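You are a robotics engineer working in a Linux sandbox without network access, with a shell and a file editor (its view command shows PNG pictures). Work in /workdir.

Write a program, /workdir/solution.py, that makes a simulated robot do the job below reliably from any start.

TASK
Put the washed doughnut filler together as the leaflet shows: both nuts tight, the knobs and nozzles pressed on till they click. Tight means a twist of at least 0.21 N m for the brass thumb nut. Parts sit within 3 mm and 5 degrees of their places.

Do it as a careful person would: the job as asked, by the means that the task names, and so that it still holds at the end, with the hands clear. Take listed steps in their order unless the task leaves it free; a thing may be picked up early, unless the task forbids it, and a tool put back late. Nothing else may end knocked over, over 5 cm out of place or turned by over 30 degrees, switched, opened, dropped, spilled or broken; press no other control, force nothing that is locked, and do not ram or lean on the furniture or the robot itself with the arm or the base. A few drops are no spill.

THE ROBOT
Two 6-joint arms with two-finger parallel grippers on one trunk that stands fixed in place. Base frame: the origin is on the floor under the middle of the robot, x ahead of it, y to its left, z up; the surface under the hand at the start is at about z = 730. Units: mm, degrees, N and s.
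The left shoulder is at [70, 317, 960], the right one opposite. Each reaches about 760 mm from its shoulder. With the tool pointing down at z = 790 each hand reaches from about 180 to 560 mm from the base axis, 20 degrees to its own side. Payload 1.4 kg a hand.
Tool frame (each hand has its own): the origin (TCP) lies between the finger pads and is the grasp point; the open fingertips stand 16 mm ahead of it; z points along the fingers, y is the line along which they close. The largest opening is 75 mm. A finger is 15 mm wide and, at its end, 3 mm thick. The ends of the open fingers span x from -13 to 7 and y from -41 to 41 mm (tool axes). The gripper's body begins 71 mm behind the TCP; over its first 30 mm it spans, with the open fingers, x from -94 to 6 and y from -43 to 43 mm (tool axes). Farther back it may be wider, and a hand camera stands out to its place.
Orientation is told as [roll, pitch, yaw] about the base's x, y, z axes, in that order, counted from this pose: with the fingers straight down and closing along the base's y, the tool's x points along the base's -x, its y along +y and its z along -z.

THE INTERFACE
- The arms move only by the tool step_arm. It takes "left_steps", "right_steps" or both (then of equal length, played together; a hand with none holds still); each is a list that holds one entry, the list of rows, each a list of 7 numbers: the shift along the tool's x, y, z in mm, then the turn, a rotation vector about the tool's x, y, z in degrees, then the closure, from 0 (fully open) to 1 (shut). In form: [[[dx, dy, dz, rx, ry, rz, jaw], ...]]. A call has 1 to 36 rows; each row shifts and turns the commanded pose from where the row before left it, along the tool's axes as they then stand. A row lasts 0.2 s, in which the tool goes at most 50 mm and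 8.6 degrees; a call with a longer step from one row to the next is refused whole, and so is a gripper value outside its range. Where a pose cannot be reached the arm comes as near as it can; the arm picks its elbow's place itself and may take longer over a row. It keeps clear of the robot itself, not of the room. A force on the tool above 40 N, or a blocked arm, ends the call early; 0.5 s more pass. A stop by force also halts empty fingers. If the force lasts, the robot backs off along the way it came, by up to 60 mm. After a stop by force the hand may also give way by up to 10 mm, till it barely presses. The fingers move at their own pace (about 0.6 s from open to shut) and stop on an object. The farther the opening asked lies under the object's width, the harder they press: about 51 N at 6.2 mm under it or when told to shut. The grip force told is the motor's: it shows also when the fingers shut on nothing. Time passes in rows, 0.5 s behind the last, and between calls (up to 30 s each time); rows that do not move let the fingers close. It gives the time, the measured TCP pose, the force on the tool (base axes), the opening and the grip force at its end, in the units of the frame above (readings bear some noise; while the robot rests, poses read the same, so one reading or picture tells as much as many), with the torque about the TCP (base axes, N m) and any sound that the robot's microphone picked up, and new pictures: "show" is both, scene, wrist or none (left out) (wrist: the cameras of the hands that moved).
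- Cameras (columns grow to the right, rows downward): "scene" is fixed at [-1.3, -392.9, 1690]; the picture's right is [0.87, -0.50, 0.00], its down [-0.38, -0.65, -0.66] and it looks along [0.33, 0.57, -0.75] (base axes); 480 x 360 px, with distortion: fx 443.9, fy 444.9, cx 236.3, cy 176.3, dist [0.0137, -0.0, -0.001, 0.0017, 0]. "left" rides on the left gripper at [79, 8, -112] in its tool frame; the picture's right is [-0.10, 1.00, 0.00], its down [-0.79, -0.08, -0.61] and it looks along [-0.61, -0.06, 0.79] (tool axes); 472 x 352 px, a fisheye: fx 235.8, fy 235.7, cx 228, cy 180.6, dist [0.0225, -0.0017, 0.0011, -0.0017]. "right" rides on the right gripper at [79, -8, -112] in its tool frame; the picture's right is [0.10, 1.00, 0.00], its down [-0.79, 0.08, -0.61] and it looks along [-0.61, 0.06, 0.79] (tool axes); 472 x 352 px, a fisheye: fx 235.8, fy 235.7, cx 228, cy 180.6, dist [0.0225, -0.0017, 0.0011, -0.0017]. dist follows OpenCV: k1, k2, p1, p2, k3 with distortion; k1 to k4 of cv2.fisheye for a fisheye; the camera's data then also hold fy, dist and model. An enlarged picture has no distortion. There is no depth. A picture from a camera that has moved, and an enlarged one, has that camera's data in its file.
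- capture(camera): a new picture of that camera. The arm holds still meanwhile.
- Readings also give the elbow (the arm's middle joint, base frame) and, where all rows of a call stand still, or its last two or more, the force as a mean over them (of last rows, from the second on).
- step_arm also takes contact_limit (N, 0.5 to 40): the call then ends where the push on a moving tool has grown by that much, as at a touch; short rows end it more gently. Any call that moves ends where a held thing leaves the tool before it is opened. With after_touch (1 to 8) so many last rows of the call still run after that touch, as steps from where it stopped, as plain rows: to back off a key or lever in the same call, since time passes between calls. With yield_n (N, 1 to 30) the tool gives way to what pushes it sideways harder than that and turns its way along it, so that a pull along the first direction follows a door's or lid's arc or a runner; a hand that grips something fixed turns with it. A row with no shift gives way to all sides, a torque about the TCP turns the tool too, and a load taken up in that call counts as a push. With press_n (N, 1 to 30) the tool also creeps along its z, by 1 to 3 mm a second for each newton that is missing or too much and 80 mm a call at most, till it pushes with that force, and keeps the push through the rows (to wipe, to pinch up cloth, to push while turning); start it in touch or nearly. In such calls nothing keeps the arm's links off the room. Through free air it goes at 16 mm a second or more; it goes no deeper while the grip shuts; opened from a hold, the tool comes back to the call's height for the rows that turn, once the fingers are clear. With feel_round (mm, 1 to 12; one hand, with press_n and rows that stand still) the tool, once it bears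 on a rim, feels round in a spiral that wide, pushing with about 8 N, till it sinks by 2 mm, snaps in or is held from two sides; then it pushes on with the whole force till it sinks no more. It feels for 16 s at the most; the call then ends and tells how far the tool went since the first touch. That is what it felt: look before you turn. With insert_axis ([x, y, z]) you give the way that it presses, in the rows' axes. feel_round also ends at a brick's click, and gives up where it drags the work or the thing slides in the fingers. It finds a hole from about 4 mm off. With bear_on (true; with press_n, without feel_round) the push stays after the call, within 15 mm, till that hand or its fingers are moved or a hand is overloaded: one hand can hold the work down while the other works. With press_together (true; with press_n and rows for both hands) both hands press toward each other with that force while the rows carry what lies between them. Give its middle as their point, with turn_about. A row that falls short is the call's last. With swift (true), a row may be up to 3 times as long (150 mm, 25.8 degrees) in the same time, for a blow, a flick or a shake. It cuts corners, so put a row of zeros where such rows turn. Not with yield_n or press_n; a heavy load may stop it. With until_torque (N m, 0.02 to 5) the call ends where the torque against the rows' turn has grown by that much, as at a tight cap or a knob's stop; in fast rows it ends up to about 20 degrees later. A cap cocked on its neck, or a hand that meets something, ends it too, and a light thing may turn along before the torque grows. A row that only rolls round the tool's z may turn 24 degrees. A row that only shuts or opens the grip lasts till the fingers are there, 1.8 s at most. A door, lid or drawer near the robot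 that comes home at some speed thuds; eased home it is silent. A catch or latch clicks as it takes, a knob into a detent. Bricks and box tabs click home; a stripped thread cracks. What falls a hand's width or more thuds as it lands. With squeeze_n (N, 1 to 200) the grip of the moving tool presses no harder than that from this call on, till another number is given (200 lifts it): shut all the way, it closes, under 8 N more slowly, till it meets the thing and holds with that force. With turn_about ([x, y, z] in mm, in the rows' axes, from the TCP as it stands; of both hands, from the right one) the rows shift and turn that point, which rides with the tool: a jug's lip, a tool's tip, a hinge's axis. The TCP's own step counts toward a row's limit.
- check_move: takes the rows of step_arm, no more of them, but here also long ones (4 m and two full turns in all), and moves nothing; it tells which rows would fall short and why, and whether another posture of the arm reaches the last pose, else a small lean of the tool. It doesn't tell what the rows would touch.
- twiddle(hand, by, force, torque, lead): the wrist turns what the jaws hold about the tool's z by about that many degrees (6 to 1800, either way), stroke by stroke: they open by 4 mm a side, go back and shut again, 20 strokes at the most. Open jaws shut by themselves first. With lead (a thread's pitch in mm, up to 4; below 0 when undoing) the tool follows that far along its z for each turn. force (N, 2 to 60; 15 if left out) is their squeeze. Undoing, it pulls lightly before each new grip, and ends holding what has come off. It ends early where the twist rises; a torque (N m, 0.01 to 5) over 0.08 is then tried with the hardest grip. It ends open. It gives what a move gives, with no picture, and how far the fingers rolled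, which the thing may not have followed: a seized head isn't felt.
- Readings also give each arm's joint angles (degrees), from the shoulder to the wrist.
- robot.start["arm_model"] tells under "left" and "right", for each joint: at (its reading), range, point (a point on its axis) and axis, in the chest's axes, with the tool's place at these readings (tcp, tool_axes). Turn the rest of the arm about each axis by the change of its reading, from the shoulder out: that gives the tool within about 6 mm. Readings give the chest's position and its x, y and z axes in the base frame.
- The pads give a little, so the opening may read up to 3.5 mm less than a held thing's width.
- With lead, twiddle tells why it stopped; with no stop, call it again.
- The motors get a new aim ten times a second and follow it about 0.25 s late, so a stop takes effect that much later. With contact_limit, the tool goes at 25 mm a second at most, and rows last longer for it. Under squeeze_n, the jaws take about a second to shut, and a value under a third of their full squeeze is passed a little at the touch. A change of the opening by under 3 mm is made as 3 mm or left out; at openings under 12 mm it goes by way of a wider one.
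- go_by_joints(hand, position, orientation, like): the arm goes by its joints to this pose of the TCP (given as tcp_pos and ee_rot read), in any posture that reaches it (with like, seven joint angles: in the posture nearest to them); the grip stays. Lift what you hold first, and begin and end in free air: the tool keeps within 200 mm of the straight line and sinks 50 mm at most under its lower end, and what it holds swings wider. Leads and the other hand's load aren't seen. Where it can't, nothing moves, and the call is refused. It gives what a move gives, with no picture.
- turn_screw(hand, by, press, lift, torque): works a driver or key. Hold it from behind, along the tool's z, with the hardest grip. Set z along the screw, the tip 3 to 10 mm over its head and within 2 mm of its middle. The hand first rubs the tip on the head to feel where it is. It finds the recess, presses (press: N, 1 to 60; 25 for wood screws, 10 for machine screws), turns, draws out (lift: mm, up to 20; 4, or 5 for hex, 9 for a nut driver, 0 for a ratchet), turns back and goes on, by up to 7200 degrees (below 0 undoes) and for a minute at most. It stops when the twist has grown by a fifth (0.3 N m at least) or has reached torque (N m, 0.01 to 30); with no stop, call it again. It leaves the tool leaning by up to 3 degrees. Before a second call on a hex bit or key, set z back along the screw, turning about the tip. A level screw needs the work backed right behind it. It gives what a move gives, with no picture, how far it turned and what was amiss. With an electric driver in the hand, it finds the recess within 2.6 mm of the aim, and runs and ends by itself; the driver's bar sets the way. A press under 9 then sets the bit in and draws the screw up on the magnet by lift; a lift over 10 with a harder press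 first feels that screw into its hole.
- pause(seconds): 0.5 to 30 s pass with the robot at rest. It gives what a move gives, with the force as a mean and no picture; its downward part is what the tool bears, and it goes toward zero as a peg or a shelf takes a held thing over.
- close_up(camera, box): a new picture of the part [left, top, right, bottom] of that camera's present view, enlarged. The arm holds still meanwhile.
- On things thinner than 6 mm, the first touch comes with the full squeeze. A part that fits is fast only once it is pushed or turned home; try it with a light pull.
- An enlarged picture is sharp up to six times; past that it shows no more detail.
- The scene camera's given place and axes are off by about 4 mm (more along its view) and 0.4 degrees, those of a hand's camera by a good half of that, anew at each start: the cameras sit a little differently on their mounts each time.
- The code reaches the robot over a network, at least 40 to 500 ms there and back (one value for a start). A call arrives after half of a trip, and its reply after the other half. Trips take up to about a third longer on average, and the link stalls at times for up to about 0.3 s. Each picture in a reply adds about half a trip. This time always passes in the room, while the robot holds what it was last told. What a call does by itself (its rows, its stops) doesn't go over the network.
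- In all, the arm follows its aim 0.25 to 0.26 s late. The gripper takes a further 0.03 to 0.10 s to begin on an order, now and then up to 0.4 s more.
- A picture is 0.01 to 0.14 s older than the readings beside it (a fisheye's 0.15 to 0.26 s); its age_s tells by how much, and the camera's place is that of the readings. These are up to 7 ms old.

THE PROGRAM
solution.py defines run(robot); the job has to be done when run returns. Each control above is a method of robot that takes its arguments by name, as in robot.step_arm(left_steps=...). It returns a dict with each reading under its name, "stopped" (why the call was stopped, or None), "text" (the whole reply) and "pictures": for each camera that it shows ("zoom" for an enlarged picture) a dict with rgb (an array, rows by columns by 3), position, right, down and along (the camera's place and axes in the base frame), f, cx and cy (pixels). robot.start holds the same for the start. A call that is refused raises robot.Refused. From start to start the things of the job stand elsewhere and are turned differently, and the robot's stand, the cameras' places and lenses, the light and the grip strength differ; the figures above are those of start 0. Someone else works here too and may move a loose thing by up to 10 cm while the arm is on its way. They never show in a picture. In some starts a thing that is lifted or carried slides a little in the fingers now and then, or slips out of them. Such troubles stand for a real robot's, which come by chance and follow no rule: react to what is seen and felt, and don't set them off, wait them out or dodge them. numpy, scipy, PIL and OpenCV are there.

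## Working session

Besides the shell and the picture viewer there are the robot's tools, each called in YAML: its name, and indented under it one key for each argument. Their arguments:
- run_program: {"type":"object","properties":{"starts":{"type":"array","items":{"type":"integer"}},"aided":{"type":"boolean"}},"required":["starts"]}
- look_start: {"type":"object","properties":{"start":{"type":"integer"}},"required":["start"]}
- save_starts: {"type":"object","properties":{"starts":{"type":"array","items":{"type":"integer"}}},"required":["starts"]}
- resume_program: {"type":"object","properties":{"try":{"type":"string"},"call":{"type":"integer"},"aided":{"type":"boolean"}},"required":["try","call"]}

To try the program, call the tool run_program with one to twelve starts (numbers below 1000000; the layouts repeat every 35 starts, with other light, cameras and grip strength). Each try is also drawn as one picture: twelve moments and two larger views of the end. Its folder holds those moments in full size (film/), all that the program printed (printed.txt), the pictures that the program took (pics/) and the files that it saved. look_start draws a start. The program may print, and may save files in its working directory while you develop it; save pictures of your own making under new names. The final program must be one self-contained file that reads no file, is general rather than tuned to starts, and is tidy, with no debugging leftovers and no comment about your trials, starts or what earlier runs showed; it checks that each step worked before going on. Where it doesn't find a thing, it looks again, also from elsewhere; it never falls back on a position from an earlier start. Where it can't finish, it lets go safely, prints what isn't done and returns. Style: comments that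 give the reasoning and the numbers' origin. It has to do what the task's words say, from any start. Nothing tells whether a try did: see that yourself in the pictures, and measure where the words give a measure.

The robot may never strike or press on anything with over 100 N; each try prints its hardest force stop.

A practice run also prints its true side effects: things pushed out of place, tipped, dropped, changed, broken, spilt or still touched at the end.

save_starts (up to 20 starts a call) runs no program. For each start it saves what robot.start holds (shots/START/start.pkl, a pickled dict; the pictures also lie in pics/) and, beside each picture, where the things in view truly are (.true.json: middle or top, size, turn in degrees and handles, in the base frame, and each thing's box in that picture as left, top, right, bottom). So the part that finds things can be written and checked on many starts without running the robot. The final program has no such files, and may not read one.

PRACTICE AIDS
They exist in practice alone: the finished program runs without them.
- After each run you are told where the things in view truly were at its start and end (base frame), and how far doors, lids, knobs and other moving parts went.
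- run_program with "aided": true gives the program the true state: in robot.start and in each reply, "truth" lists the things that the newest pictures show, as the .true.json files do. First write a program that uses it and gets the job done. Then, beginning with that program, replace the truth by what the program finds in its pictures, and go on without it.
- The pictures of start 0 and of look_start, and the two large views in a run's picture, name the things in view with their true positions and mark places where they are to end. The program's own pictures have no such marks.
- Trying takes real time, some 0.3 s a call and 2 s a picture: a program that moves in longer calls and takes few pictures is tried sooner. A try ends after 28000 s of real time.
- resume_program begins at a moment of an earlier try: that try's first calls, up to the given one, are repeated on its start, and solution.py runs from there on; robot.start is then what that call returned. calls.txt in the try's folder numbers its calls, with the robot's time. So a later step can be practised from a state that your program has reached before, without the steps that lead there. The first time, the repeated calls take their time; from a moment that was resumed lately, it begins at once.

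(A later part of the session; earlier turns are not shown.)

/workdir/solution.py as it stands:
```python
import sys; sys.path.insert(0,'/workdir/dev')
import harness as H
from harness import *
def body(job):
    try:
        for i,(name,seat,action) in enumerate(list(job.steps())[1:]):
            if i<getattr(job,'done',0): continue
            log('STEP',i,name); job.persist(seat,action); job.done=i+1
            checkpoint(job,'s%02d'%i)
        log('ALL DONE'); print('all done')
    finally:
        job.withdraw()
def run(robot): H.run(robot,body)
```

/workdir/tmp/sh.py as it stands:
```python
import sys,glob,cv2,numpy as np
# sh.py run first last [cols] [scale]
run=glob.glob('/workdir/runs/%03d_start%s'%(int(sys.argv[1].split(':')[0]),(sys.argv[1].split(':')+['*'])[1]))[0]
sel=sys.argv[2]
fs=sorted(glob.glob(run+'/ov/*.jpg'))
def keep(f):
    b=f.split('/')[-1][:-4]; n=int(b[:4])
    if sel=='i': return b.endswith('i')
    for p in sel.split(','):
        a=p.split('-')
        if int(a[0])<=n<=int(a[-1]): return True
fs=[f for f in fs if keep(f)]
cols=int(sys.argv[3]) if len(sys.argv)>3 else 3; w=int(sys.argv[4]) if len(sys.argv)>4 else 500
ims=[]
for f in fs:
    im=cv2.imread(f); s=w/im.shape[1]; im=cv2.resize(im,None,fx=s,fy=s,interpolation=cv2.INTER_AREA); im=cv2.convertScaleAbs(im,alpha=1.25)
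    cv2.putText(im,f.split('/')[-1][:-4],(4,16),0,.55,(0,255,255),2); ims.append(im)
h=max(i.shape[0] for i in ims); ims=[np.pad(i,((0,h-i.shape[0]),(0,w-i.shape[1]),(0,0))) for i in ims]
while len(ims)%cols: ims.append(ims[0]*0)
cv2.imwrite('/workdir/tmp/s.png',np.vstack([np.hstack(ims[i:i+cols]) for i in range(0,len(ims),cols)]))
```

run_program:
  starts: [318,350,352,356,357,361,366,368,371,373,375,377]

```text
start 318: the program ran to its end; ended at 1680 s after 1042 calls; force stops 0; side effects: none; picture: runs/054_start318/film.png
truly, at the start (base frame, mm): red valve ball middle [385.0, 658.0, 739.0], turned -14.0 degrees; steel barrel middle [282.0, 601.0, 760.0], turned 58.0 degrees; white piston middle [578.0, 582.0, 796.0], turned -87.0 degrees; steel barrel middle [413.0, 385.0, 760.0], turned -10.0 degrees; white piston middle [581.0, 528.0, 796.0], turned -87.0 degrees; red valve ball middle [289.0, 347.0, 739.0], turned 117.0 degrees; steel barrel middle [544.0, 683.0, 760.0], turned -29.0 degrees; white piston middle [584.0, 473.0, 796.0], turned -87.0 degrees; grey clamp plate middle [422.0, -72.0, 760.0], turned -5.0 degrees; red press bar middle [416.0, -140.0, 760.0], turned -5.0 degrees; black knob middle [413.0, 573.0, 763.0], turned -87.0 degrees; white nozzle middle [334.0, 9.0, 750.0], turned -95.0 degrees; black knob middle [416.0, 518.0, 762.0], turned -87.0 degrees; white nozzle middle [339.0, 64.0, 750.0], turned -95.0 degrees; black knob middle [419.0, 463.0, 762.0], turned -87.0 degrees; white nozzle middle [473.0, 53.0, 750.0], turned -95.0 degrees
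truly, at the end (base frame, mm): steel barrel middle [474.0, 275.0, 827.0], turned 73.0 degrees; white piston middle [474.0, 275.0, 860.0], turned -59.0 degrees; steel barrel middle [474.0, 330.0, 827.0], turned -40.0 degrees; white piston middle [475.0, 221.0, 861.0], turned -165.0 degrees; steel barrel middle [475.0, 220.0, 827.0], turned -89.0 degrees; white piston middle [474.0, 330.0, 860.0], turned -15.0 degrees; grey clamp plate middle [475.0, 275.0, 859.0], turned -90.0 degrees; red press bar middle [475.0, 275.0, 902.0], turned -90.0 degrees; black knob middle [474.0, 275.0, 921.0], turned -30.0 degrees; white nozzle middle [403.0, 220.0, 780.0], turned -90.0 degrees; black knob middle [474.0, 330.0, 921.0], turned -30.0 degrees; white nozzle middle [403.0, 330.0, 780.0], turned -90.0 degrees; black knob middle [475.0, 221.0, 921.0], turned -135.0 degrees; white nozzle middle [403.0, 275.0, 780.0], turned -90.0 degrees; brass thumb nut middle [475.0, 377.0, 873.0], turned -111.0 degrees; brass thumb nut middle [475.0, 173.0, 873.0], turned 114.0 degrees
all done

start 350: the program ran to its end; ended at 1705 s after 948 calls; force stops 0; side effects: none; picture: runs/054_start350/film.png
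truly, at the start (base frame, mm): red valve ball middle [333.0, 684.0, 739.0], turned 103.0 degrees; steel barrel middle [405.0, 674.0, 760.0], turned 5.0 degrees; white piston middle [451.0, 578.0, 796.0], turned -92.0 degrees; steel barrel middle [541.0, 325.0, 760.0], turned 101.0 degrees; white piston middle [449.0, 523.0, 796.0], turned -92.0 degrees; red valve ball middle [497.0, 623.0, 739.0], turned -59.0 degrees; steel barrel middle [283.0, 666.0, 760.0], turned 23.0 degrees; white piston middle [448.0, 468.0, 796.0], turned -92.0 degrees; grey clamp plate middle [405.0, -45.0, 760.0], turned 0.0 degrees; red press bar middle [405.0, -113.0, 760.0], turned 0.0 degrees; black knob middle [286.0, 583.0, 763.0], turned -92.0 degrees; white nozzle middle [312.0, 29.0, 750.0], turned -90.0 degrees; black knob middle [284.0, 528.0, 762.0], turned -92.0 degrees; white nozzle middle [312.0, 84.0, 750.0], turned -90.0 degrees; black knob middle [283.0, 473.0, 762.0], turned -92.0 degrees; white nozzle middle [447.0, 83.0, 750.0], turned -90.0 degrees
truly, at the end (base frame, mm): steel barrel middle [374.0, 330.0, 827.0], turned -146.0 degrees; white piston middle [374.0, 221.0, 861.0], turned -42.0 degrees; steel barrel middle [374.0, 221.0, 827.0], turned 137.0 degrees; white piston middle [375.0, 275.0, 860.0], turned 59.0 degrees; steel barrel middle [375.0, 275.0, 827.0], turned 23.0 degrees; white piston middle [374.0, 330.0, 860.0], turned 90.0 degrees; grey clamp plate middle [374.0, 276.0, 859.0], turned 90.0 degrees; red press bar middle [375.0, 275.0, 902.0], turned -90.0 degrees; black knob middle [374.0, 221.0, 921.0], turned -105.0 degrees; white nozzle middle [303.0, 330.0, 780.0], turned -90.0 degrees; black knob middle [375.0, 275.0, 921.0], turned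 -1.0 degrees; white nozzle middle [303.0, 220.0, 779.0], turned -91.0 degrees; black knob middle [374.0, 330.0, 921.0], turned -75.0 degrees; white nozzle middle [303.0, 275.0, 780.0], turned -90.0 degrees; brass thumb nut middle [375.0, 377.0, 873.0], turned 102.0 degrees; brass thumb nut middle [375.0, 173.0, 873.0], turned 168.0 degrees
all done

start 352: the program ran to its end; ended at 414 s after 199 calls; force stops 0; side effects: none; picture: runs/054_start352/film.png
truly, at the start (base frame, mm): steel barrel middle [303.0, 421.0, 760.0], turned 76.0 degrees; white piston middle [497.0, 576.0, 796.0], turned -91.0 degrees; red valve ball middle [415.0, 649.0, 739.0], turned 39.0 degrees; steel barrel middle [604.0, 551.0, 760.0], turned -34.0 degrees; white piston middle [496.0, 521.0, 796.0], turned -91.0 degrees; steel barrel middle [291.0, 282.0, 760.0], turned -83.0 degrees; white piston middle [495.0, 466.0, 796.0], turned -91.0 degrees; grey clamp plate middle [397.0, -56.0, 760.0], turned -11.0 degrees; red press bar middle [384.0, -123.0, 760.0], turned -11.0 degrees; black knob middle [332.0, 580.0, 763.0], turned -91.0 degrees; white nozzle middle [320.0, 34.0, 750.0], turned -101.0 degrees; black knob middle [331.0, 525.0, 762.0], turned -91.0 degrees; white nozzle middle [330.0, 88.0, 750.0], turned -101.0 degrees; black knob middle [330.0, 470.0, 762.0], turned -91.0 degrees; white nozzle middle [463.0, 62.0, 750.0], turned -101.0 degrees; brass thumb nut middle [327.0, 155.0, 738.0], turned 93.0 degrees
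truly, at the end (base frame, mm): red valve ball middle [424.0, 329.0, 786.0], turned 155.0 degrees; steel barrel middle [303.0, 421.0, 760.0], turned 76.0 degrees; white piston middle [497.0, 576.0, 796.0], turned -91.0 degrees; red valve ball middle [426.0, 274.0, 786.0], turned 173.0 degrees; steel barrel middle [604.0, 551.0, 760.0], turned -34.0 degrees; white piston middle [496.0, 521.0, 796.0], turned -91.0 degrees; red valve ball middle [426.0, 219.0, 786.0], turned -151.0 degrees; steel barrel middle [291.0, 282.0, 760.0], turned -83.0 degrees; white piston middle [494.0, 466.0, 796.0], turned -76.0 degrees; grey clamp plate middle [397.0, -56.0, 760.0], turned -11.0 degrees; red press bar middle [384.0, -123.0, 760.0], turned -11.0 degrees; black knob middle [332.0, 580.0, 763.0], turned -91.0 degrees; white nozzle middle [320.0, 34.0, 750.0], turned -101.0 degrees; black knob middle [331.0, 525.0, 762.0], turned -91.0 degrees; white nozzle middle [330.0, 88.0, 750.0], turned -101.0 degrees; black knob middle [330.0, 470.0, 762.0], turned -91.0 degrees
 108, in gap
    spans = [(c.min() - reach, c.max() + reach) for c in (x, y, z)]
              ~~~~~^^
    return umr_minimum(a, axis, None, out, keepdims, initial, where)
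ValueError: zero-size array to reduction operation minimum which has no identity

start 356: the program ran to its end; ended at 745 s after 367 calls; force stops 0; side effects: none; picture: runs/054_start356/film.png
truly, at the start (base frame, mm): red valve ball middle [307.0, 415.0, 739.0], turned -102.0 degrees; steel barrel middle [260.0, 313.0, 760.0], turned 135.0 degrees; white piston middle [520.0, 585.0, 796.0], turned -90.0 degrees; red valve ball middle [374.0, 347.0, 739.0], turned -147.0 degrees; steel barrel middle [334.0, 253.0, 760.0], turned 120.0 degrees; white piston middle [520.0, 530.0, 796.0], turned -90.0 degrees; red valve ball middle [247.0, 464.0, 739.0], turned -54.0 degrees; steel barrel middle [591.0, 494.0, 760.0], turned -51.0 degrees; white piston middle [520.0, 475.0, 796.0], turned -90.0 degrees; grey clamp plate middle [482.0, -37.0, 760.0], turned 12.0 degrees; red press bar middle [496.0, -103.0, 760.0], turned 12.0 degrees; black knob middle [355.0, 585.0, 763.0], turned -90.0 degrees; white nozzle middle [375.0, 16.0, 750.0], turned -78.0 degrees; black knob middle [355.0, 530.0, 762.0], turned -90.0 degrees; white nozzle middle [364.0, 70.0, 750.0], turned -78.0 degrees; black knob middle [355.0, 475.0, 762.0], turned -90.0 degrees
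truly, at the end (base frame, mm): steel barrel middle [424.0, 275.0, 827.0], turned -151.0 degrees; white piston middle [520.0, 585.0, 796.0], turned -90.0 degrees; steel barrel middle [424.0, 330.0, 827.0], turned -165.0 degrees; white piston middle [520.0, 530.0, 796.0], turned -90.0 degrees; steel barrel middle [424.0, 220.0, 827.0], turned -49.0 degrees; white piston middle [519.0, 475.0, 796.0], turned -30.0 degrees; grey clamp plate middle [424.0, 275.0, 859.0], turned -90.0 degrees; red press bar middle [496.0, -103.0, 760.0], turned 12.0 degrees; white nozzle middle [375.0, 16.0, 750.0], turned -78.0 degrees; black knob middle [355.0, 530.0, 762.0], turned -90.0 degrees; white nozzle middle [364.0, 70.0, 750.0], turned -78.0 degrees; black knob middle [355.0, 475.0, 762.0], turned -90.0 degrees; white nozzle middle [496.0, 98.0, 750.0], turned -78.0 degrees; brass thumb nut middle [425.0, 377.0, 880.0], turned -163.0 degrees; brass thumb nut middle [425.0, 173.0, 880.0], turned 18.0 degrees; short mould end middle [311.0, -318.0, 775.0], turned 0.0 degrees
 108, in gap
    spans = [(c.min() - reach, c.max() + reach) for c in (x, y, z)]
              ~~~~~^^
    return umr_minimum(a, axis, None, out, keepdims, initial, where)
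ValueError: zero-size array to reduction operation minimum which has no identity

start 357: the program ran to its end; ended at 935 s after 500 calls; force stops 0; side effects: none; picture: runs/054_start357/film.png
truly, at the start (base frame, mm): red valve ball middle [360.0, 233.0, 739.0], turned -17.0 degrees; steel barrel middle [347.0, 302.0, 760.0], turned 48.0 degrees; white piston middle [563.0, 505.0, 796.0], turned -104.0 degrees; red valve ball middle [320.0, 211.0, 739.0], turned -47.0 degrees; steel barrel middle [665.0, 452.0, 748.0], turned -105.0 degrees; white piston middle [550.0, 452.0, 796.0], turned -104.0 degrees; red valve ball middle [249.0, 396.0, 739.0], turned 85.0 degrees; steel barrel middle [610.0, 168.0, 760.0], turned 7.0 degrees; white piston middle [537.0, 398.0, 796.0], turned -104.0 degrees; grey clamp plate middle [419.0, -81.0, 760.0], turned -1.0 degrees; red press bar middle [417.0, -149.0, 760.0], turned -1.0 degrees; black knob middle [403.0, 545.0, 763.0], turned -104.0 degrees; white nozzle middle [326.0, -6.0, 750.0], turned -91.0 degrees; black knob middle [390.0, 492.0, 762.0], turned -104.0 degrees; white nozzle middle [327.0, 49.0, 750.0], turned -91.0 degrees; black knob middle [377.0, 439.0, 762.0], turned -104.0 degrees
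truly, at the end (base frame, mm): steel barrel middle [424.0, 224.0, 827.0], turned -43.0 degrees; white piston middle [563.0, 504.0, 796.0], turned 91.0 degrees; steel barrel middle [425.0, 280.0, 827.0], turned -53.0 degrees; white piston middle [550.0, 452.0, 796.0], turned -104.0 degrees; steel barrel middle [426.0, 170.0, 827.0], turned -40.0 degrees; white piston middle [535.0, 398.0, 796.0], turned -105.0 degrees; grey clamp plate middle [425.0, 224.0, 859.0], turned -90.0 degrees; red press bar middle [417.0, -149.0, 760.0], turned -1.0 degrees; black knob middle [404.0, 546.0, 763.0], turned -104.0 degrees; white nozzle middle [326.0, -6.0, 750.0], turned -91.0 degrees; black knob middle [390.0, 493.0, 762.0], turned -104.0 degrees; white nozzle middle [327.0, 49.0, 750.0], turned -91.0 degrees; black knob middle [373.0, 434.0, 761.0], turned -40.0 degrees; white nozzle middle [462.0, 47.0, 750.0], turned -91.0 degrees; brass thumb nut middle [425.0, 327.0, 880.0], turned -67.0 degrees; brass thumb nut middle [425.0, 123.0, 880.0], turned 155.0 degrees
 108, in gap
    spans = [(c.min() - reach, c.max() + reach) for c in (x, y, z)]
              ~~~~~^^
    return umr_minimum(a, axis, None, out, keepdims, initial, where)
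ValueError: zero-size array to reduction operation minimum which has no identity

start 361: the program ran to its end; ended at 759 s after 372 calls; force stops 0; side effects: none; picture: runs/054_start361/film.png
truly, at the start (base frame, mm): red valve ball middle [613.0, 484.0, 739.0], turned -72.0 degrees; steel barrel middle [266.0, 592.0, 760.0], turned 176.0 degrees; white piston middle [530.0, 528.0, 796.0], turned -93.0 degrees; red valve ball middle [229.0, 413.0, 739.0], turned -26.0 degrees; steel barrel middle [575.0, 234.0, 760.0], turned 31.0 degrees; white piston middle [527.0, 473.0, 796.0], turned -93.0 degrees; red valve ball middle [301.0, 110.0, 739.0], turned -33.0 degrees; steel barrel middle [286.0, 328.0, 760.0], turned -73.0 degrees; white piston middle [524.0, 418.0, 796.0], turned -93.0 degrees; grey clamp plate middle [375.0, -91.0, 760.0], turned 4.0 degrees; red press bar middle [380.0, -159.0, 760.0], turned 4.0 degrees; black knob middle [365.0, 535.0, 763.0], turned -93.0 degrees; white nozzle middle [276.0, -25.0, 750.0], turned -86.0 degrees; black knob middle [362.0, 481.0, 762.0], turned -93.0 degrees; white nozzle middle [272.0, 30.0, 750.0], turned -86.0 degrees; black knob middle [360.0, 426.0, 762.0], turned -93.0 degrees
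truly, at the end (base frame, mm): steel barrel middle [424.0, 280.0, 827.0], turned -136.0 degrees; white piston middle [530.0, 528.0, 796.0], turned -93.0 degrees; steel barrel middle [425.0, 170.0, 827.0], turned -89.0 degrees; white piston middle [527.0, 473.0, 796.0], turned -93.0 degrees; steel barrel middle [424.0, 225.0, 827.0], turned 17.0 degrees; white piston middle [523.0, 418.0, 796.0], turned -93.0 degrees; grey clamp plate middle [424.0, 225.0, 859.0], turned -90.0 degrees; red press bar middle [380.0, -159.0, 760.0], turned 4.0 degrees; black knob middle [365.0, 535.0, 763.0], turned -93.0 degrees; white nozzle middle [276.0, -25.0, 750.0], turned -86.0 degrees; black knob middle [362.0, 481.0, 762.0], turned -93.0 degrees; white nozzle middle [272.0, 30.0, 750.0], turned -86.0 degrees; black knob middle [360.0, 426.0, 762.0], turned -93.0 degrees; white nozzle middle [406.0, 40.0, 750.0], turned -86.0 degrees; brass thumb nut middle [425.0, 123.0, 880.0], turned 54.0 degrees; brass thumb nut middle [425.0, 327.0, 880.0], turned 30.0 degrees
 108, in gap
    spans = [(c.min() - reach, c.max() + reach) for c in (x, y, z)]
              ~~~~~^^
    return umr_minimum(a, axis, None, out, keepdims, initial, where)
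ValueError: zero-size array to reduction operation minimum which has no identity

start 366: the program ran to its end; ended at 747 s after 389 calls; force stops 0; side effects: none; picture: runs/054_start366/film.png
truly, at the start (base frame, mm): red valve ball middle [582.0, 499.0, 739.0], turned 85.0 degrees; steel barrel middle [376.0, 647.0, 760.0], turned -117.0 degrees; white piston middle [520.0, 585.0, 796.0], turned -90.0 degrees; red valve ball middle [390.0, 421.0, 739.0], turned 94.0 degrees; steel barrel middle [240.0, 364.0, 760.0], turned -163.0 degrees; white piston middle [520.0, 530.0, 796.0], turned -90.0 degrees; red valve ball middle [273.0, 184.0, 739.0], turned -4.0 degrees; steel barrel middle [612.0, 336.0, 760.0], turned -153.0 degrees; white piston middle [520.0, 475.0, 796.0], turned -90.0 degrees; grey clamp plate middle [433.0, -44.0, 760.0], turned -11.0 degrees; red press bar middle [420.0, -111.0, 760.0], turned -11.0 degrees; black knob middle [355.0, 585.0, 763.0], turned -90.0 degrees; white nozzle middle [355.0, 46.0, 750.0], turned -101.0 degrees; black knob middle [355.0, 530.0, 762.0], turned -90.0 degrees; white nozzle middle [365.0, 100.0, 750.0], turned -101.0 degrees; black knob middle [355.0, 475.0, 762.0], turned -90.0 degrees
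truly, at the end (base frame, mm): steel barrel middle [424.0, 275.0, 827.0], turned 137.0 degrees; white piston middle [520.0, 585.0, 796.0], turned -90.0 degrees; steel barrel middle [425.0, 330.0, 827.0], turned -84.0 degrees; white piston middle [520.0, 530.0, 796.0], turned -90.0 degrees; steel barrel middle [424.0, 220.0, 827.0], turned -78.0 degrees; white piston middle [519.0, 475.0, 796.0], turned -90.0 degrees; grey clamp plate middle [424.0, 275.0, 859.0], turned 90.0 degrees; red press bar middle [419.0, -111.0, 760.0], turned -11.0 degrees; black knob middle [355.0, 585.0, 763.0], turned -90.0 degrees; white nozzle middle [355.0, 46.0, 750.0], turned -101.0 degrees; black knob middle [355.0, 530.0, 762.0], turned -90.0 degrees; white nozzle middle [365.0, 100.0, 750.0], turned -101.0 degrees; black knob middle [355.0, 475.0, 762.0], turned -90.0 degrees; white nozzle middle [498.0, 74.0, 750.0], turned -101.0 degrees; brass thumb nut middle [425.0, 173.0, 880.0], turned -121.0 degrees; brass thumb nut middle [425.0, 377.0, 880.0], turned 109.0 degrees
 108, in gap
    spans = [(c.min() - reach, c.max() + reach) for c in (x, y, z)]
              ~~~~~^^
    return umr_minimum(a, axis, None, out, keepdims, initial, where)
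ValueError: zero-size array to reduction operation minimum which has no identity

start 368: the program ran to its end; ended at 1529 s after 919 calls; force stops 0; side effects: none; picture: runs/054_start368/film.png
truly, at the start (base frame, mm): red valve ball middle [222.0, 330.0, 739.0], turned 93.0 degrees; steel barrel middle [388.0, 654.0, 760.0], turned -24.0 degrees; white piston middle [469.0, 559.0, 796.0], turned -89.0 degrees; red valve ball middle [607.0, 418.0, 739.0], turned -4.0 degrees; steel barrel middle [252.0, 615.0, 760.0], turned 56.0 degrees; white piston middle [469.0, 504.0, 796.0], turned -89.0 degrees; red valve ball middle [284.0, 361.0, 739.0], turned -10.0 degrees; steel barrel middle [357.0, 389.0, 760.0], turned 51.0 degrees; white piston middle [470.0, 449.0, 796.0], turned -89.0 degrees; grey clamp plate middle [441.0, -48.0, 760.0], turned 12.0 degrees; red press bar middle [455.0, -114.0, 760.0], turned 12.0 degrees; black knob middle [304.0, 556.0, 763.0], turned -89.0 degrees; white nozzle middle [333.0, 4.0, 750.0], turned -78.0 degrees; black knob middle [304.0, 501.0, 762.0], turned -89.0 degrees; white nozzle middle [321.0, 58.0, 750.0], turned -78.0 degrees; black knob middle [305.0, 446.0, 762.0], turned -89.0 degrees
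truly, at the end (base frame, mm): steel barrel middle [424.0, 330.0, 827.0], turned 20.0 degrees; white piston middle [424.0, 220.0, 861.0], turned -105.0 degrees; steel barrel middle [424.0, 275.0, 827.0], turned 55.0 degrees; white piston middle [424.0, 330.0, 860.0], turned -46.0 degrees; steel barrel middle [424.0, 220.0, 827.0], turned 5.0 degrees; white piston middle [424.0, 275.0, 860.0], turned -150.0 degrees; grey clamp plate middle [425.0, 275.0, 859.0], turned -90.0 degrees; red press bar middle [425.0, 275.0, 902.0], turned -90.0 degrees; black knob middle [424.0, 220.0, 921.0], turned 120.0 degrees; white nozzle middle [353.0, 330.0, 780.0], turned -89.0 degrees; black knob middle [424.0, 275.0, 921.0], turned -30.0 degrees; white nozzle middle [353.0, 220.0, 780.0], turned -90.0 degrees; black knob middle [424.0, 330.0, 921.0], turned -30.0 degrees; white nozzle middle [353.0, 275.0, 780.0], turned -90.0 degrees; brass thumb nut middle [425.0, 377.0, 873.0], turned -109.0 degrees; brass thumb nut middle [425.0, 173.0, 873.0], turned 63.0 degrees
all done

start 371: the program ran to its end; ended at 751 s after 397 calls; force stops 0; side effects: none; picture: runs/054_start371/film.png
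truly, at the start (base frame, mm): steel barrel middle [236.0, 400.0, 747.0], turned -8.0 degrees; white piston middle [486.0, 581.0, 796.0], turned -94.0 degrees; red valve ball middle [331.0, 239.0, 739.0], turned 152.0 degrees; steel barrel middle [243.0, 341.0, 760.0], turned -163.0 degrees; white piston middle [482.0, 526.0, 796.0], turned -94.0 degrees; steel barrel middle [543.0, 618.0, 760.0], turned 107.0 degrees; white piston middle [478.0, 471.0, 796.0], turned -94.0 degrees; grey clamp plate middle [460.0, -39.0, 760.0], turned 12.0 degrees; red press bar middle [474.0, -106.0, 760.0], turned 12.0 degrees; black knob middle [321.0, 592.0, 762.0], turned -94.0 degrees; white nozzle middle [353.0, 14.0, 750.0], turned -78.0 degrees; black knob middle [317.0, 537.0, 762.0], turned -94.0 degrees; white nozzle middle [342.0, 68.0, 750.0], turned -78.0 degrees; black knob middle [313.0, 483.0, 762.0], turned -94.0 degrees; white nozzle middle [474.0, 96.0, 750.0], turned -78.0 degrees; brass thumb nut middle [590.0, 219.0, 738.0], turned 0.0 degrees
truly, at the end (base frame, mm): steel barrel middle [426.0, 220.0, 827.0], turned -129.0 degrees; white piston middle [486.0, 581.0, 796.0], turned -94.0 degrees; steel barrel middle [424.0, 275.0, 827.0], turned -87.0 degrees; white piston middle [482.0, 526.0, 796.0], turned -94.0 degrees; steel barrel middle [425.0, 330.0, 827.0], turned 93.0 degrees; white piston middle [477.0, 471.0, 796.0], turned -65.0 degrees; grey clamp plate middle [425.0, 275.0, 859.0], turned -90.0 degrees; red press bar middle [474.0, -106.0, 760.0], turned 12.0 degrees; black knob middle [321.0, 592.0, 763.0], turned -94.0 degrees; white nozzle middle [353.0, 14.0, 750.0], turned -78.0 degrees; black knob middle [317.0, 537.0, 762.0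], turned -94.0 degrees; white nozzle middle [342.0, 68.0, 750.0], turned -78.0 degrees; black knob middle [313.0, 483.0, 762.0], turned -94.0 degrees; white nozzle middle [474.0, 96.0, 750.0], turned -78.0 degrees; brass thumb nut middle [425.0, 377.0, 880.0], turned -66.0 degrees; brass thumb nut middle [601.0, 273.0, 738.0], turned -116.0 degrees
 108, in gap
    spans = [(c.min() - reach, c.max() + reach) for c in (x, y, z)]
              ~~~~~^^
    return umr_minimum(a, axis, None, out, keepdims, initial, where)
ValueError: zero-size array to reduction operation minimum which has no identity

start 373: the program ran to its end; ended at 645 s after 372 calls; force stops 0; side effects: none; picture: runs/054_start373/film.png
truly, at the start (base frame, mm): red valve ball middle [312.0, 661.0, 739.0], turned 28.0 degrees; steel barrel middle [230.0, 653.0, 760.0], turned 147.0 degrees; white piston middle [585.0, 559.0, 796.0], turned -91.0 degrees; red valve ball middle [295.0, 369.0, 739.0], turned 34.0 degrees; steel barrel middle [559.0, 645.0, 760.0], turned 178.0 degrees; white piston middle [585.0, 504.0, 796.0], turned -91.0 degrees; red valve ball middle [355.0, 232.0, 739.0], turned -122.0 degrees; steel barrel middle [278.0, 271.0, 760.0], turned 106.0 degrees; white piston middle [584.0, 449.0, 796.0], turned -91.0 degrees; grey clamp plate middle [416.0, -45.0, 760.0], turned 5.0 degrees; red press bar middle [423.0, -113.0, 760.0], turned 5.0 degrees; black knob middle [420.0, 561.0, 763.0], turned -91.0 degrees; white nozzle middle [316.0, 19.0, 750.0], turned -85.0 degrees; black knob middle [420.0, 506.0, 762.0], turned -91.0 degrees; white nozzle middle [311.0, 74.0, 750.0], turned -85.0 degrees; black knob middle [419.0, 451.0, 762.0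], turned -91.0 degrees
truly, at the end (base frame, mm): steel barrel middle [424.0, 330.0, 827.0], turned 147.0 degrees; white piston middle [585.0, 559.0, 796.0], turned -91.0 degrees; steel barrel middle [425.0, 220.0, 827.0], turned 178.0 degrees; white piston middle [585.0, 504.0, 796.0], turned -91.0 degrees; steel barrel middle [424.0, 275.0, 827.0], turned -179.0 degrees; white piston middle [583.0, 449.0, 796.0], turned -76.0 degrees; grey clamp plate middle [425.0, 275.0, 859.0], turned 90.0 degrees; red press bar middle [423.0, -113.0, 760.0], turned 5.0 degrees; black knob middle [420.0, 561.0, 763.0], turned -91.0 degrees; white nozzle middle [316.0, 19.0, 750.0], turned -85.0 degrees; black knob middle [420.0, 506.0, 762.0], turned -91.0 degrees; white nozzle middle [311.0, 74.0, 750.0], turned -85.0 degrees; black knob middle [419.0, 452.0, 762.0], turned -91.0 degrees; white nozzle middle [445.0, 87.0, 750.0], turned -85.0 degrees; brass thumb nut middle [425.0, 377.0, 880.0], turned -35.0 degrees; brass thumb nut middle [425.0, 173.0, 880.0], turned 115.0 degrees
 108, in gap
    spans = [(c.min() - reach, c.max() + reach) for c in (x, y, z)]
              ~~~~~^^
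    return umr_minimum(a, axis, None, out, keepdims, initial, where)
ValueError: zero-size array to reduction operation minimum which has no identity

start 375: the program ran to its end; ended at 1723 s after 1060 calls; force stops 0; side effects: none; picture: runs/054_start375/film.png
truly, at the start (base frame, mm): red valve ball middle [233.0, 343.0, 739.0], turned -174.0 degrees; steel barrel middle [565.0, 337.0, 760.0], turned -97.0 degrees; white piston middle [451.0, 531.0, 796.0], turned -87.0 degrees; red valve ball middle [429.0, 374.0, 739.0], turned -54.0 degrees; steel barrel middle [512.0, 609.0, 760.0], turned 28.0 degrees; white piston middle [454.0, 476.0, 796.0], turned -87.0 degrees; red valve ball middle [310.0, 302.0, 739.0], turned -166.0 degrees; steel barrel middle [256.0, 253.0, 760.0], turned -97.0 degrees; white piston middle [457.0, 421.0, 796.0], turned -87.0 degrees; grey clamp plate middle [329.0, -107.0, 760.0], turned -13.0 degrees; red press bar middle [314.0, -173.0, 760.0], turned -13.0 degrees; black knob middle [286.0, 522.0, 763.0], turned -87.0 degrees; white nozzle middle [255.0, -14.0, 750.0], turned -103.0 degrees; black knob middle [289.0, 467.0, 762.0], turned -87.0 degrees; white nozzle middle [267.0, 40.0, 750.0], turned -103.0 degrees; black knob middle [292.0, 412.0, 762.0], turned -87.0 degrees
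truly, at the end (base frame, mm): steel barrel middle [374.0, 280.0, 827.0], turned -82.0 degrees; white piston middle [375.0, 225.0, 860.0], turned -166.0 degrees; steel barrel middle [374.0, 170.0, 827.0], turned 43.0 degrees; white piston middle [374.0, 169.0, 861.0], turned 1.0 degrees; steel barrel middle [375.0, 225.0, 827.0], turned -23.0 degrees; white piston middle [374.0, 280.0, 860.0], turned 60.0 degrees; grey clamp plate middle [374.0, 225.0, 859.0], turned -90.0 degrees; red press bar middle [374.0, 225.0, 902.0], turned -90.0 degrees; black knob middle [375.0, 225.0, 921.0], turned -44.0 degrees; white nozzle middle [303.0, 170.0, 780.0], turned -91.0 degrees; black knob middle [374.0, 169.0, 921.0], turned -45.0 degrees; white nozzle middle [303.0, 280.0, 780.0], turned -90.0 degrees; black knob middle [374.0, 280.0, 921.0], turned -30.0 degrees; white nozzle middle [303.0, 226.0, 780.0], turned -91.0 degrees; brass thumb nut middle [375.0, 123.0, 873.0], turned 55.0 degrees; brass thumb nut middle [375.0, 327.0, 873.0], turned 51.0 degrees
all done

start 377: the program ran to its end; ended at 1660 s after 868 calls; force stops 0; side effects: none; picture: runs/054_start377/film.png
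truly, at the start (base frame, mm): red valve ball middle [245.0, 431.0, 739.0], turned 169.0 degrees; steel barrel middle [569.0, 338.0, 760.0], turned -32.0 degrees; white piston middle [573.0, 576.0, 796.0], turned -84.0 degrees; red valve ball middle [298.0, 270.0, 739.0], turned -14.0 degrees; steel barrel middle [238.0, 586.0, 760.0], turned 60.0 degrees; white piston middle [578.0, 521.0, 796.0], turned -84.0 degrees; red valve ball middle [458.0, 650.0, 739.0], turned -5.0 degrees; steel barrel middle [263.0, 376.0, 760.0], turned -64.0 degrees; white piston middle [584.0, 466.0, 796.0], turned -84.0 degrees; grey clamp plate middle [437.0, -60.0, 760.0], turned 0.0 degrees; red press bar middle [438.0, -128.0, 760.0], turned 0.0 degrees; black knob middle [409.0, 558.0, 763.0], turned -84.0 degrees; white nozzle middle [343.0, 13.0, 750.0], turned -90.0 degrees; black knob middle [414.0, 504.0, 762.0], turned -84.0 degrees; white nozzle middle [343.0, 68.0, 750.0], turned -90.0 degrees; black knob middle [420.0, 449.0, 762.0], turned -84.0 degrees
truly, at the end (base frame, mm): steel barrel middle [424.0, 220.0, 827.0], turned 12.0 degrees; white piston middle [424.0, 219.0, 861.0], turned -31.0 degrees; steel barrel middle [425.0, 275.0, 827.0], turned 60.0 degrees; white piston middle [424.0, 329.0, 860.0], turned -15.0 degrees; steel barrel middle [424.0, 329.0, 827.0], turned 12.0 degrees; white piston middle [425.0, 275.0, 860.0], turned -14.0 degrees; grey clamp plate middle [424.0, 275.0, 859.0], turned -90.0 degrees; red press bar middle [425.0, 275.0, 902.0], turned -90.0 degrees; black knob middle [424.0, 329.0, 921.0], turned -30.0 degrees; white nozzle middle [353.0, 275.0, 780.0], turned -89.0 degrees; black knob middle [425.0, 275.0, 921.0],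 turned -15.0 degrees; white nozzle middle [353.0, 220.0, 780.0], turned -90.0 degrees; black knob middle [424.0, 219.0, 921.0], turned -105.0 degrees; white nozzle middle [353.0, 330.0, 780.0], turned -90.0 degrees; brass thumb nut middle [425.0, 173.0, 873.0], turned -14.0 degrees; brass thumb nut middle [425.0, 377.0, 873.0], turned 166.0 degrees
all done
```

```bash
cd /workdir; cp tmp/solution_051.py solution.py; tail -32 runs/054_start356/dev.log | cut -c1-170; for s in 352 357 361 366 371 373; do tail -32 runs/054_start$s/dev.log | grep 'File "/workdir/src' | sed 's/.*in //' | tr '\n' '/'; echo; done
```

```text
 358  728 128  939 tap [0. 0. 0.] [-0.6   0.01 10.5 ] [ 0.5  -0.09  0.22] [0.30 0.70 3.00]
 359  730 128  941 slide 2 [ 0.3  -0.09  0.12] 0.18 [0.70 0.00 2.80]
 360  732 128  943 slide 3 [ 0.31  0.2  -0.08] 0.26 [2.30 -1.20 4.80]
 364  738 128  948   look l f235 0.57 of 466
 365  738 128  949   look l f1035 0.46 of 189
 366  738 128  951   look s f2738 0.53 of 264
 366  738 129  952   refit nut(425.3,173.0,881.0|z -0.01,-0.01,1.00|x 1.00,0.01,0.01) [0.50 0.50 0.49 0.49 0.49 -0.52 -0.41]
 366  738 129  952 placed [ 0.32 -0.07  0.52] 0.47
 366  738 129  952 travel 0 284.74 284.74
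 367  745 129  954 Traceback (most recent call last):
  File "/workdir/dev/harness.py", line 135, in run
    body(job)
    ~~~~^^^^^
  File "solution.py", line 9, in body
    checkpoint(job,'s%02d'%i)
    ~~~~~~~~~~^^^^^^^^^^^^^^^
  File "/workdir/dev/harness.py", line 100, in checkpoint
    with open('ck_%s.pkl'%name,'wb') as f: Pk(f).dump((S.n,job))
                                           ~~~~~~~~~~^^^^^^^^^^^
  File "/workdir/dev/harness.py", line 20, in persistent_id
    if isinstance(v,Kind) and any(o is g for g in grasps_of(v)): return ('gr',(k,list(grasps_of(v)).index(o)))
                                                  ~~~~~~~~~^^^
  File "/workdir/src/h_grasp.py", line 31, in grasps_of
    return np.array(grasps)[(gap(kind.shape.solids, hands, 50) > HAND[:, 3] - 0.6).all(1)]
                             ~~~^^^^^^^^^^^^^^^^^^^^^^^^^^^^^^
  File "/workdir/src/b_shape.py", line 108, in gap
    spans = [(c.min() - reach, c.max() + reach) for c in (x, y, z)]
              ~~~~~^^
    return umr_minimum(a, axis, None, out, keepdims, initial, where)
ValueError: zero-size array to reduction operation minimum which has no identity

grasps_of/gap/
grasps_of/gap/
grasps_of/gap/
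grasps_of/gap/
grasps_of/gap/
grasps_of/gap/
```

```bash
cd /workdir; sed -i 's/if isinstance(v,Kind) and any(o is g/if isinstance(v,Kind) and v.holds and any(o is g/' dev/harness.py; for s in 318 350 352 356 357 361 366 368 371 373 375 377; do echo "== $s"; grep -e MISHAP -e ' push ' -e ' room ' -e again -e detour -e 'look r' runs/054_start$s/dev.log | awk '{$2="";$3="";$4="";print}' | sed -e 's/([^)]*)//g' -e 's/  */ /g' | cut -c1-90 | awk '/again/{n++;next} {if(n)printf "(again x%d) ",n; n=0; printf "%s | ", $0} END{if(n)printf "(again x%d) ",n; print ""}'; done
```

```text
== 318
125 room [[2 piston]] | 151 room [] | 151 room [] | 151 push tips inf 180 [] | 151 push piston 5.80 30 [[-0.71 0.71 0. ] 14] | 165 push piston 4.84 30 [[-0.71 0.71 0. ] 0] | 191 room [[1 piston]] | 304 MISHAP the barrel is not where it was | 441 look r f235 0.61 of 739 | 443 look r f235 0.64 of 536 | 445 look r f235 0.45 of 359 | 446 look r f1023 0.47 of 22 | 453 look r f235 0.58 of 567 | 454 look r f1053 0.56 of 53 | 456 look r f1060 0.61 of 76 | 
== 350

== 352
(again x32) 128 room [] | 128 room [] | 128 push tips 8.44 80 [[ 0.5 -0.87 0. ] 1] | 137 push tips inf 180 [] | 137 push piston 2.27 30 [[0.26 0.97 0. ] 20] | 147 push piston 2.22 30 [[0.26 0.97 0. ] 0] | 
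== 356
(again x32) 294 room [] | 294 room [] | 294 push tips inf 180 [] | 294 push piston 6.54 30 [[ 0.87 -0.5 0. ] 39] | 305 push piston 6.41 30 [[ 0.87 -0.5 0. ] 0] | 
== 357
182 room [[1 piston]] | 265 room [] | 265 room [] | 265 push tips 6.82 30 [[-0. -1. 0.] 4] | (again x16) 369 room [] | 369 room [] | 369 push tips inf 180 [] | 369 push piston 3.95 80 [[0.5 0.87 0. ] 62] | 379 push piston 3.66 80 [[0.5 0.87 0. ] 0] | (again x16) 405 push piston 6.91 30 [[0.71 0.71 0. ] 0] | 413 push piston 3.15 30 [[ 0.5 -0.87 0. ] 0] | 441 MISHAP the nut lies otherwise than it seemed | 441 room [] | 441 room [] | 441 push tips inf 180 [] | 441 push piston 2.63 30 [[0. 1. 0.] 24] | 450 push piston 2.19 30 [[0.5 0.87 0. ] 0] | 
== 361
(again x32) 156 MISHAP the barrel slipped out of the fingers | 311 room [] | 311 room [] | 311 push tips inf 180 [] | 311 push piston 2.36 30 [[ 0.26 -0.97 0. ] 42] | 320 push piston 2.26 30 [[ 0.26 -0.97 0. ] 0] | 
== 366
(again x16) 292 room [] | 292 room [] | 292 push tips inf 180 [] | 292 push piston 8.37 105 [[-0. -1. 0.] 43] | 301 push piston 8.26 105 [[-0. -1. 0.] 0] | 310 push piston 6.75 80 [[-0. -1. 0.] 0] | 319 push piston 6.54 55 [[-0. -1. 0.] 0] | 330 push piston 5.41 30 [[-0. -1. 0.] 0] | 339 push piston 1.85 30 [[-0. -1. 0.] 0] | 
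== 368
129 room [[1 piston]] | 241 MISHAP the barrel is not where it was | 
== 371
(again x32) 123 room [] | 128 MISHAP the ball lies otherwise than it seemed | 128 room [] | 214 MISHAP the barrel slipped out of the fingers | 280 room [] | 280 room [] | 280 push tips inf 180 [] | 280 push piston 3.09 30 [[-0. -1. 0.] 60] | 289 push piston 3.03 30 [[-0. -1. 0.] 0] | 327 MISHAP the nut slipped out of the fingers | 
== 373
287 room [] | 287 room [] | 287 push tips inf 180 [] | 287 push piston 4.75 30 [[0.71 0.71 0. ] 12] | 299 push piston 5.48 30 [[0. 1. 0.] 0] | 307 push piston 2.20 30 [[0.26 0.97 0. ] 0] | (again x18) 
== 375
(again x48) 126 room [[3 piston]] | 151 room [[2 piston]] | 173 room [[1 piston]] | 201 MISHAP the ball is not where it was | 226 MISHAP the fingers missed the ball | 230 MISHAP the ball is not where it was | 247 MISHAP the ball is not where it was | (again x144) 
== 377
(again x16) 195 room [] | 
```

```bash
cd /workdir; for s in 318 350 352 356 357 361 366 368 371 373 375 377; do echo -n "$s: "; awk '/again/{n++; if($7>b)b=$7; f=$6; c=$1; next} n&&/ look /{printf "[%s x%d %s best %s -> %s of %s] ",c,n,f,b,$8,$10; n=0;b=0} END{print ""}' runs/054_start$s/dev.log; done; W=150 ./lg 54 375 195 275
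```

```text
318: 
350: 
352: [59 x16 0.39 best 0.40 -> 0.39 of 992] [109 x16 0.41 best 0.42 -> 0.41 of 227] 
356: [68 x16 0.41 best 0.43 -> 0.41 of 566] [72 x16 0.36 best 0.36 -> 0.36 of 578] 
357: [308 x16 0.41 best 0.42 -> 0.41 of 713] [382 x16 0.41 best 0.42 -> 0.41 of 229] 
361: [25 x16 0.42 best 0.42 -> 0.42 of 445] [60 x16 0.41 best 0.41 -> 0.41 of 395] 
366: [267 x16 0.34 best 0.39 -> 0.34 of 339] 
368: 
371: [46 x16 0.39 best 0.39 -> 0.39 of 333] [48 x16 0.40 best 0.40 -> 0.40 of 334] 
373: [322 x16 0.35 best 0.37 -> 0.35 of 336] [333 x2 0.42 best 0.49 -> 0.49 of 395] 
375: [17 x16 0.40 best 0.41 -> 0.40 of 883] [31 x16 0.41 best 0.43 -> 0.41 of 407] [92 x16 0.40 best 0.43 -> 0.40 of 617] [311 x16 0.40 best 0.40 -> 0.40 of 249] [891 x16 0.36 best 0.36 -> 0.36 of 621] [925 x16 0.41 best 0.41 -> 0.41 of 756] [952 x16 0.41 best 0.42 -> 0.41 of 450] [959 x16 0.38 best 0.38 -> 0.38 of 569] [985 x16 0.38 best 0.38 -> 0.38 of 906] [991 x16 0.40 best 0.40 -> 0.40 of 832] [995 x16 0.39 best 0.40 -> 0.39 of 510] [1019 x16 0.40 best 0.42 -> 0.40 of 175] 
377: [35 x16 0.41 best 0.42 -> 0.41 of 332] 
198 refit ball(442,373,739|z 0,0,1.00) [0.43 0.42 0.29 0.42 0.39 -0.39]
201 refit ball(443,372,739|z 0,0,1.00) [0.06 0.12 0.07 0.05 0.02 -0.14]
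201 MISHAP the ball is not where it was
201 scan 84 4 0 0
212 inspect ball [0.33 0.33] (442,373,739|z 0,0,1.00)
212 plan left False 13.71 ball(442,373,739|z 0,0,1.00) (1,0,12|z 0,0,-1.00) (387,168,785|z 0,0,1.00)
215 refit ball(442,373,739|z 0,0,1.00) [0.40 0.40 0.34 0.43 0.39 -0.38]
217 pick ball(442,373,739|z 0,0,1.00) (442,378,751|z 0,-0.50,-0.87) [-0.17 -0.65 0.26 0.01 -0.01 0. ] 2.15
223 gripped 0 19
226 MISHAP the fingers missed the ball
226 plan left False 9.28 ball(442,373,739|z 0,0,1.00) (1,0,12|z 0,0,-1.00) (387,168,785|z 0,0,1.00)
230 refit ball(441,372,739|z 0,0,1.00) [0.07 0.17 0.17 0.17 0.08 -0.08]
230 MISHAP the ball is not where it was
230 scan 84 4 0 0
241 inspect ball [0.43 0.43] (438,370,738|z 0,0,1.00)
241 plan left False 15.32 ball(438,370,738|z 0,0,1.00) (-1,0,11|z 0,0,-1.00) (387,168,785|z 0,0,1.00)
244 refit ball(438,370,738|z 0,0,1.00) [0.38 0.38 0.38 0.36 0.34 -0.43]
247 refit ball(437,368,738|z 0,0,1.00) [0.04 0.10 0.04 0.01 0 -0.08]
247 MISHAP the ball is not where it was
247 scan 82 4 0 0
258 inspect ball [0.43 0.43] (439,370,739|z 0,0,1.00)
258 plan left False 14.75 ball(439,370,739|z 0,0,1.00) (-1,0,11|z 0,0,-1.00) (387,168,785|z 0,0,1.00)
261 refit ball(438,369,739|z 0,0,1.00) [0.36 0.35 0.36 0.31 0.31 -0.46]
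264 refit ball(437,367,739|z 0,0,1.00) [0.02 0.23 0.09 0.02 0.02 -0.22]
264 pick ball(437,367,739|z 0,0,1.00) (437,374,748|z 0,-0.50,-0.87) [-2.36 -2.6 -0.11 0. -0. -0. ] 0.74
267 gripped 17.00 19
271 refit ball(387,165,836|z 0,0.18,0.98) [0.50 0.47 0.40 0.21 0.36 -0.50]
273 refit ball(387,168,827|z 0,0.18,0.98) [0.45 0.45 0.32 0.40 0.24 -0.45]
273 inhand [-0.46 0.09 -0.38 0. 0. -0. ] 4.62
```

```bash
cd /workdir; python tmp/sh.py 54:375 200-201,216-217,246-247 5 300; ls runs/054_start375/ov | grep -e ^020[01] -e ^021[67] -e ^024[67] | tr '\n' ' '; sed -n '/^ 215/,/^ 226/p' runs/054_start375/dev.log | cut -c1-140
```

```text
0200.jpg 0201.jpg 0201r.jpg 0217.jpg 0246.jpg 0247.jpg 0247r.jpg  215  382 103  620   look l f902 0.39 of 112
 215  382 103  620   refit ball(442.0,373.3,739.5|z -0.00,-0.00,1.00|x 1.00,0.00,0.00) [0.40 0.40 0.34 0.43 0.39 -0.38]
 215  382 103  620 travel 0 473.65 473.65
 217  390 104  625   look l f235 0.51 of 448
 217  390 104  625 pick ball(442.0,373.3,739.7|z -0.00,-0.00,1.00|x 1.00,0.00,0.00) (442.0,378.6,751.0|z 0.00,-0.50,-0.87|x -0.00,0.87,-0.50
 218  392 104  626 settle [ 0.79  0.21  0.98 -0.26 -0.13 -0.09]
 219  394 104  629 settle [ -0.3   -9.58 -15.87  -0.49  -0.44  -1.65]
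 220  395 104  631 settle [ -0.17  -9.23 -15.86  -1.07  -0.14  -0.87]
 221  397 104  634 settle [  0.04  -9.09 -15.83  -1.57  -0.11  -0.65]
 222  398 104  636 settle [  0.04  -9.09 -15.94  -1.59  -0.02  -0.49]
 223  400 104  637 gripped 0.00 19
 226  404 104  639 MISHAP the fingers missed the ball 
```

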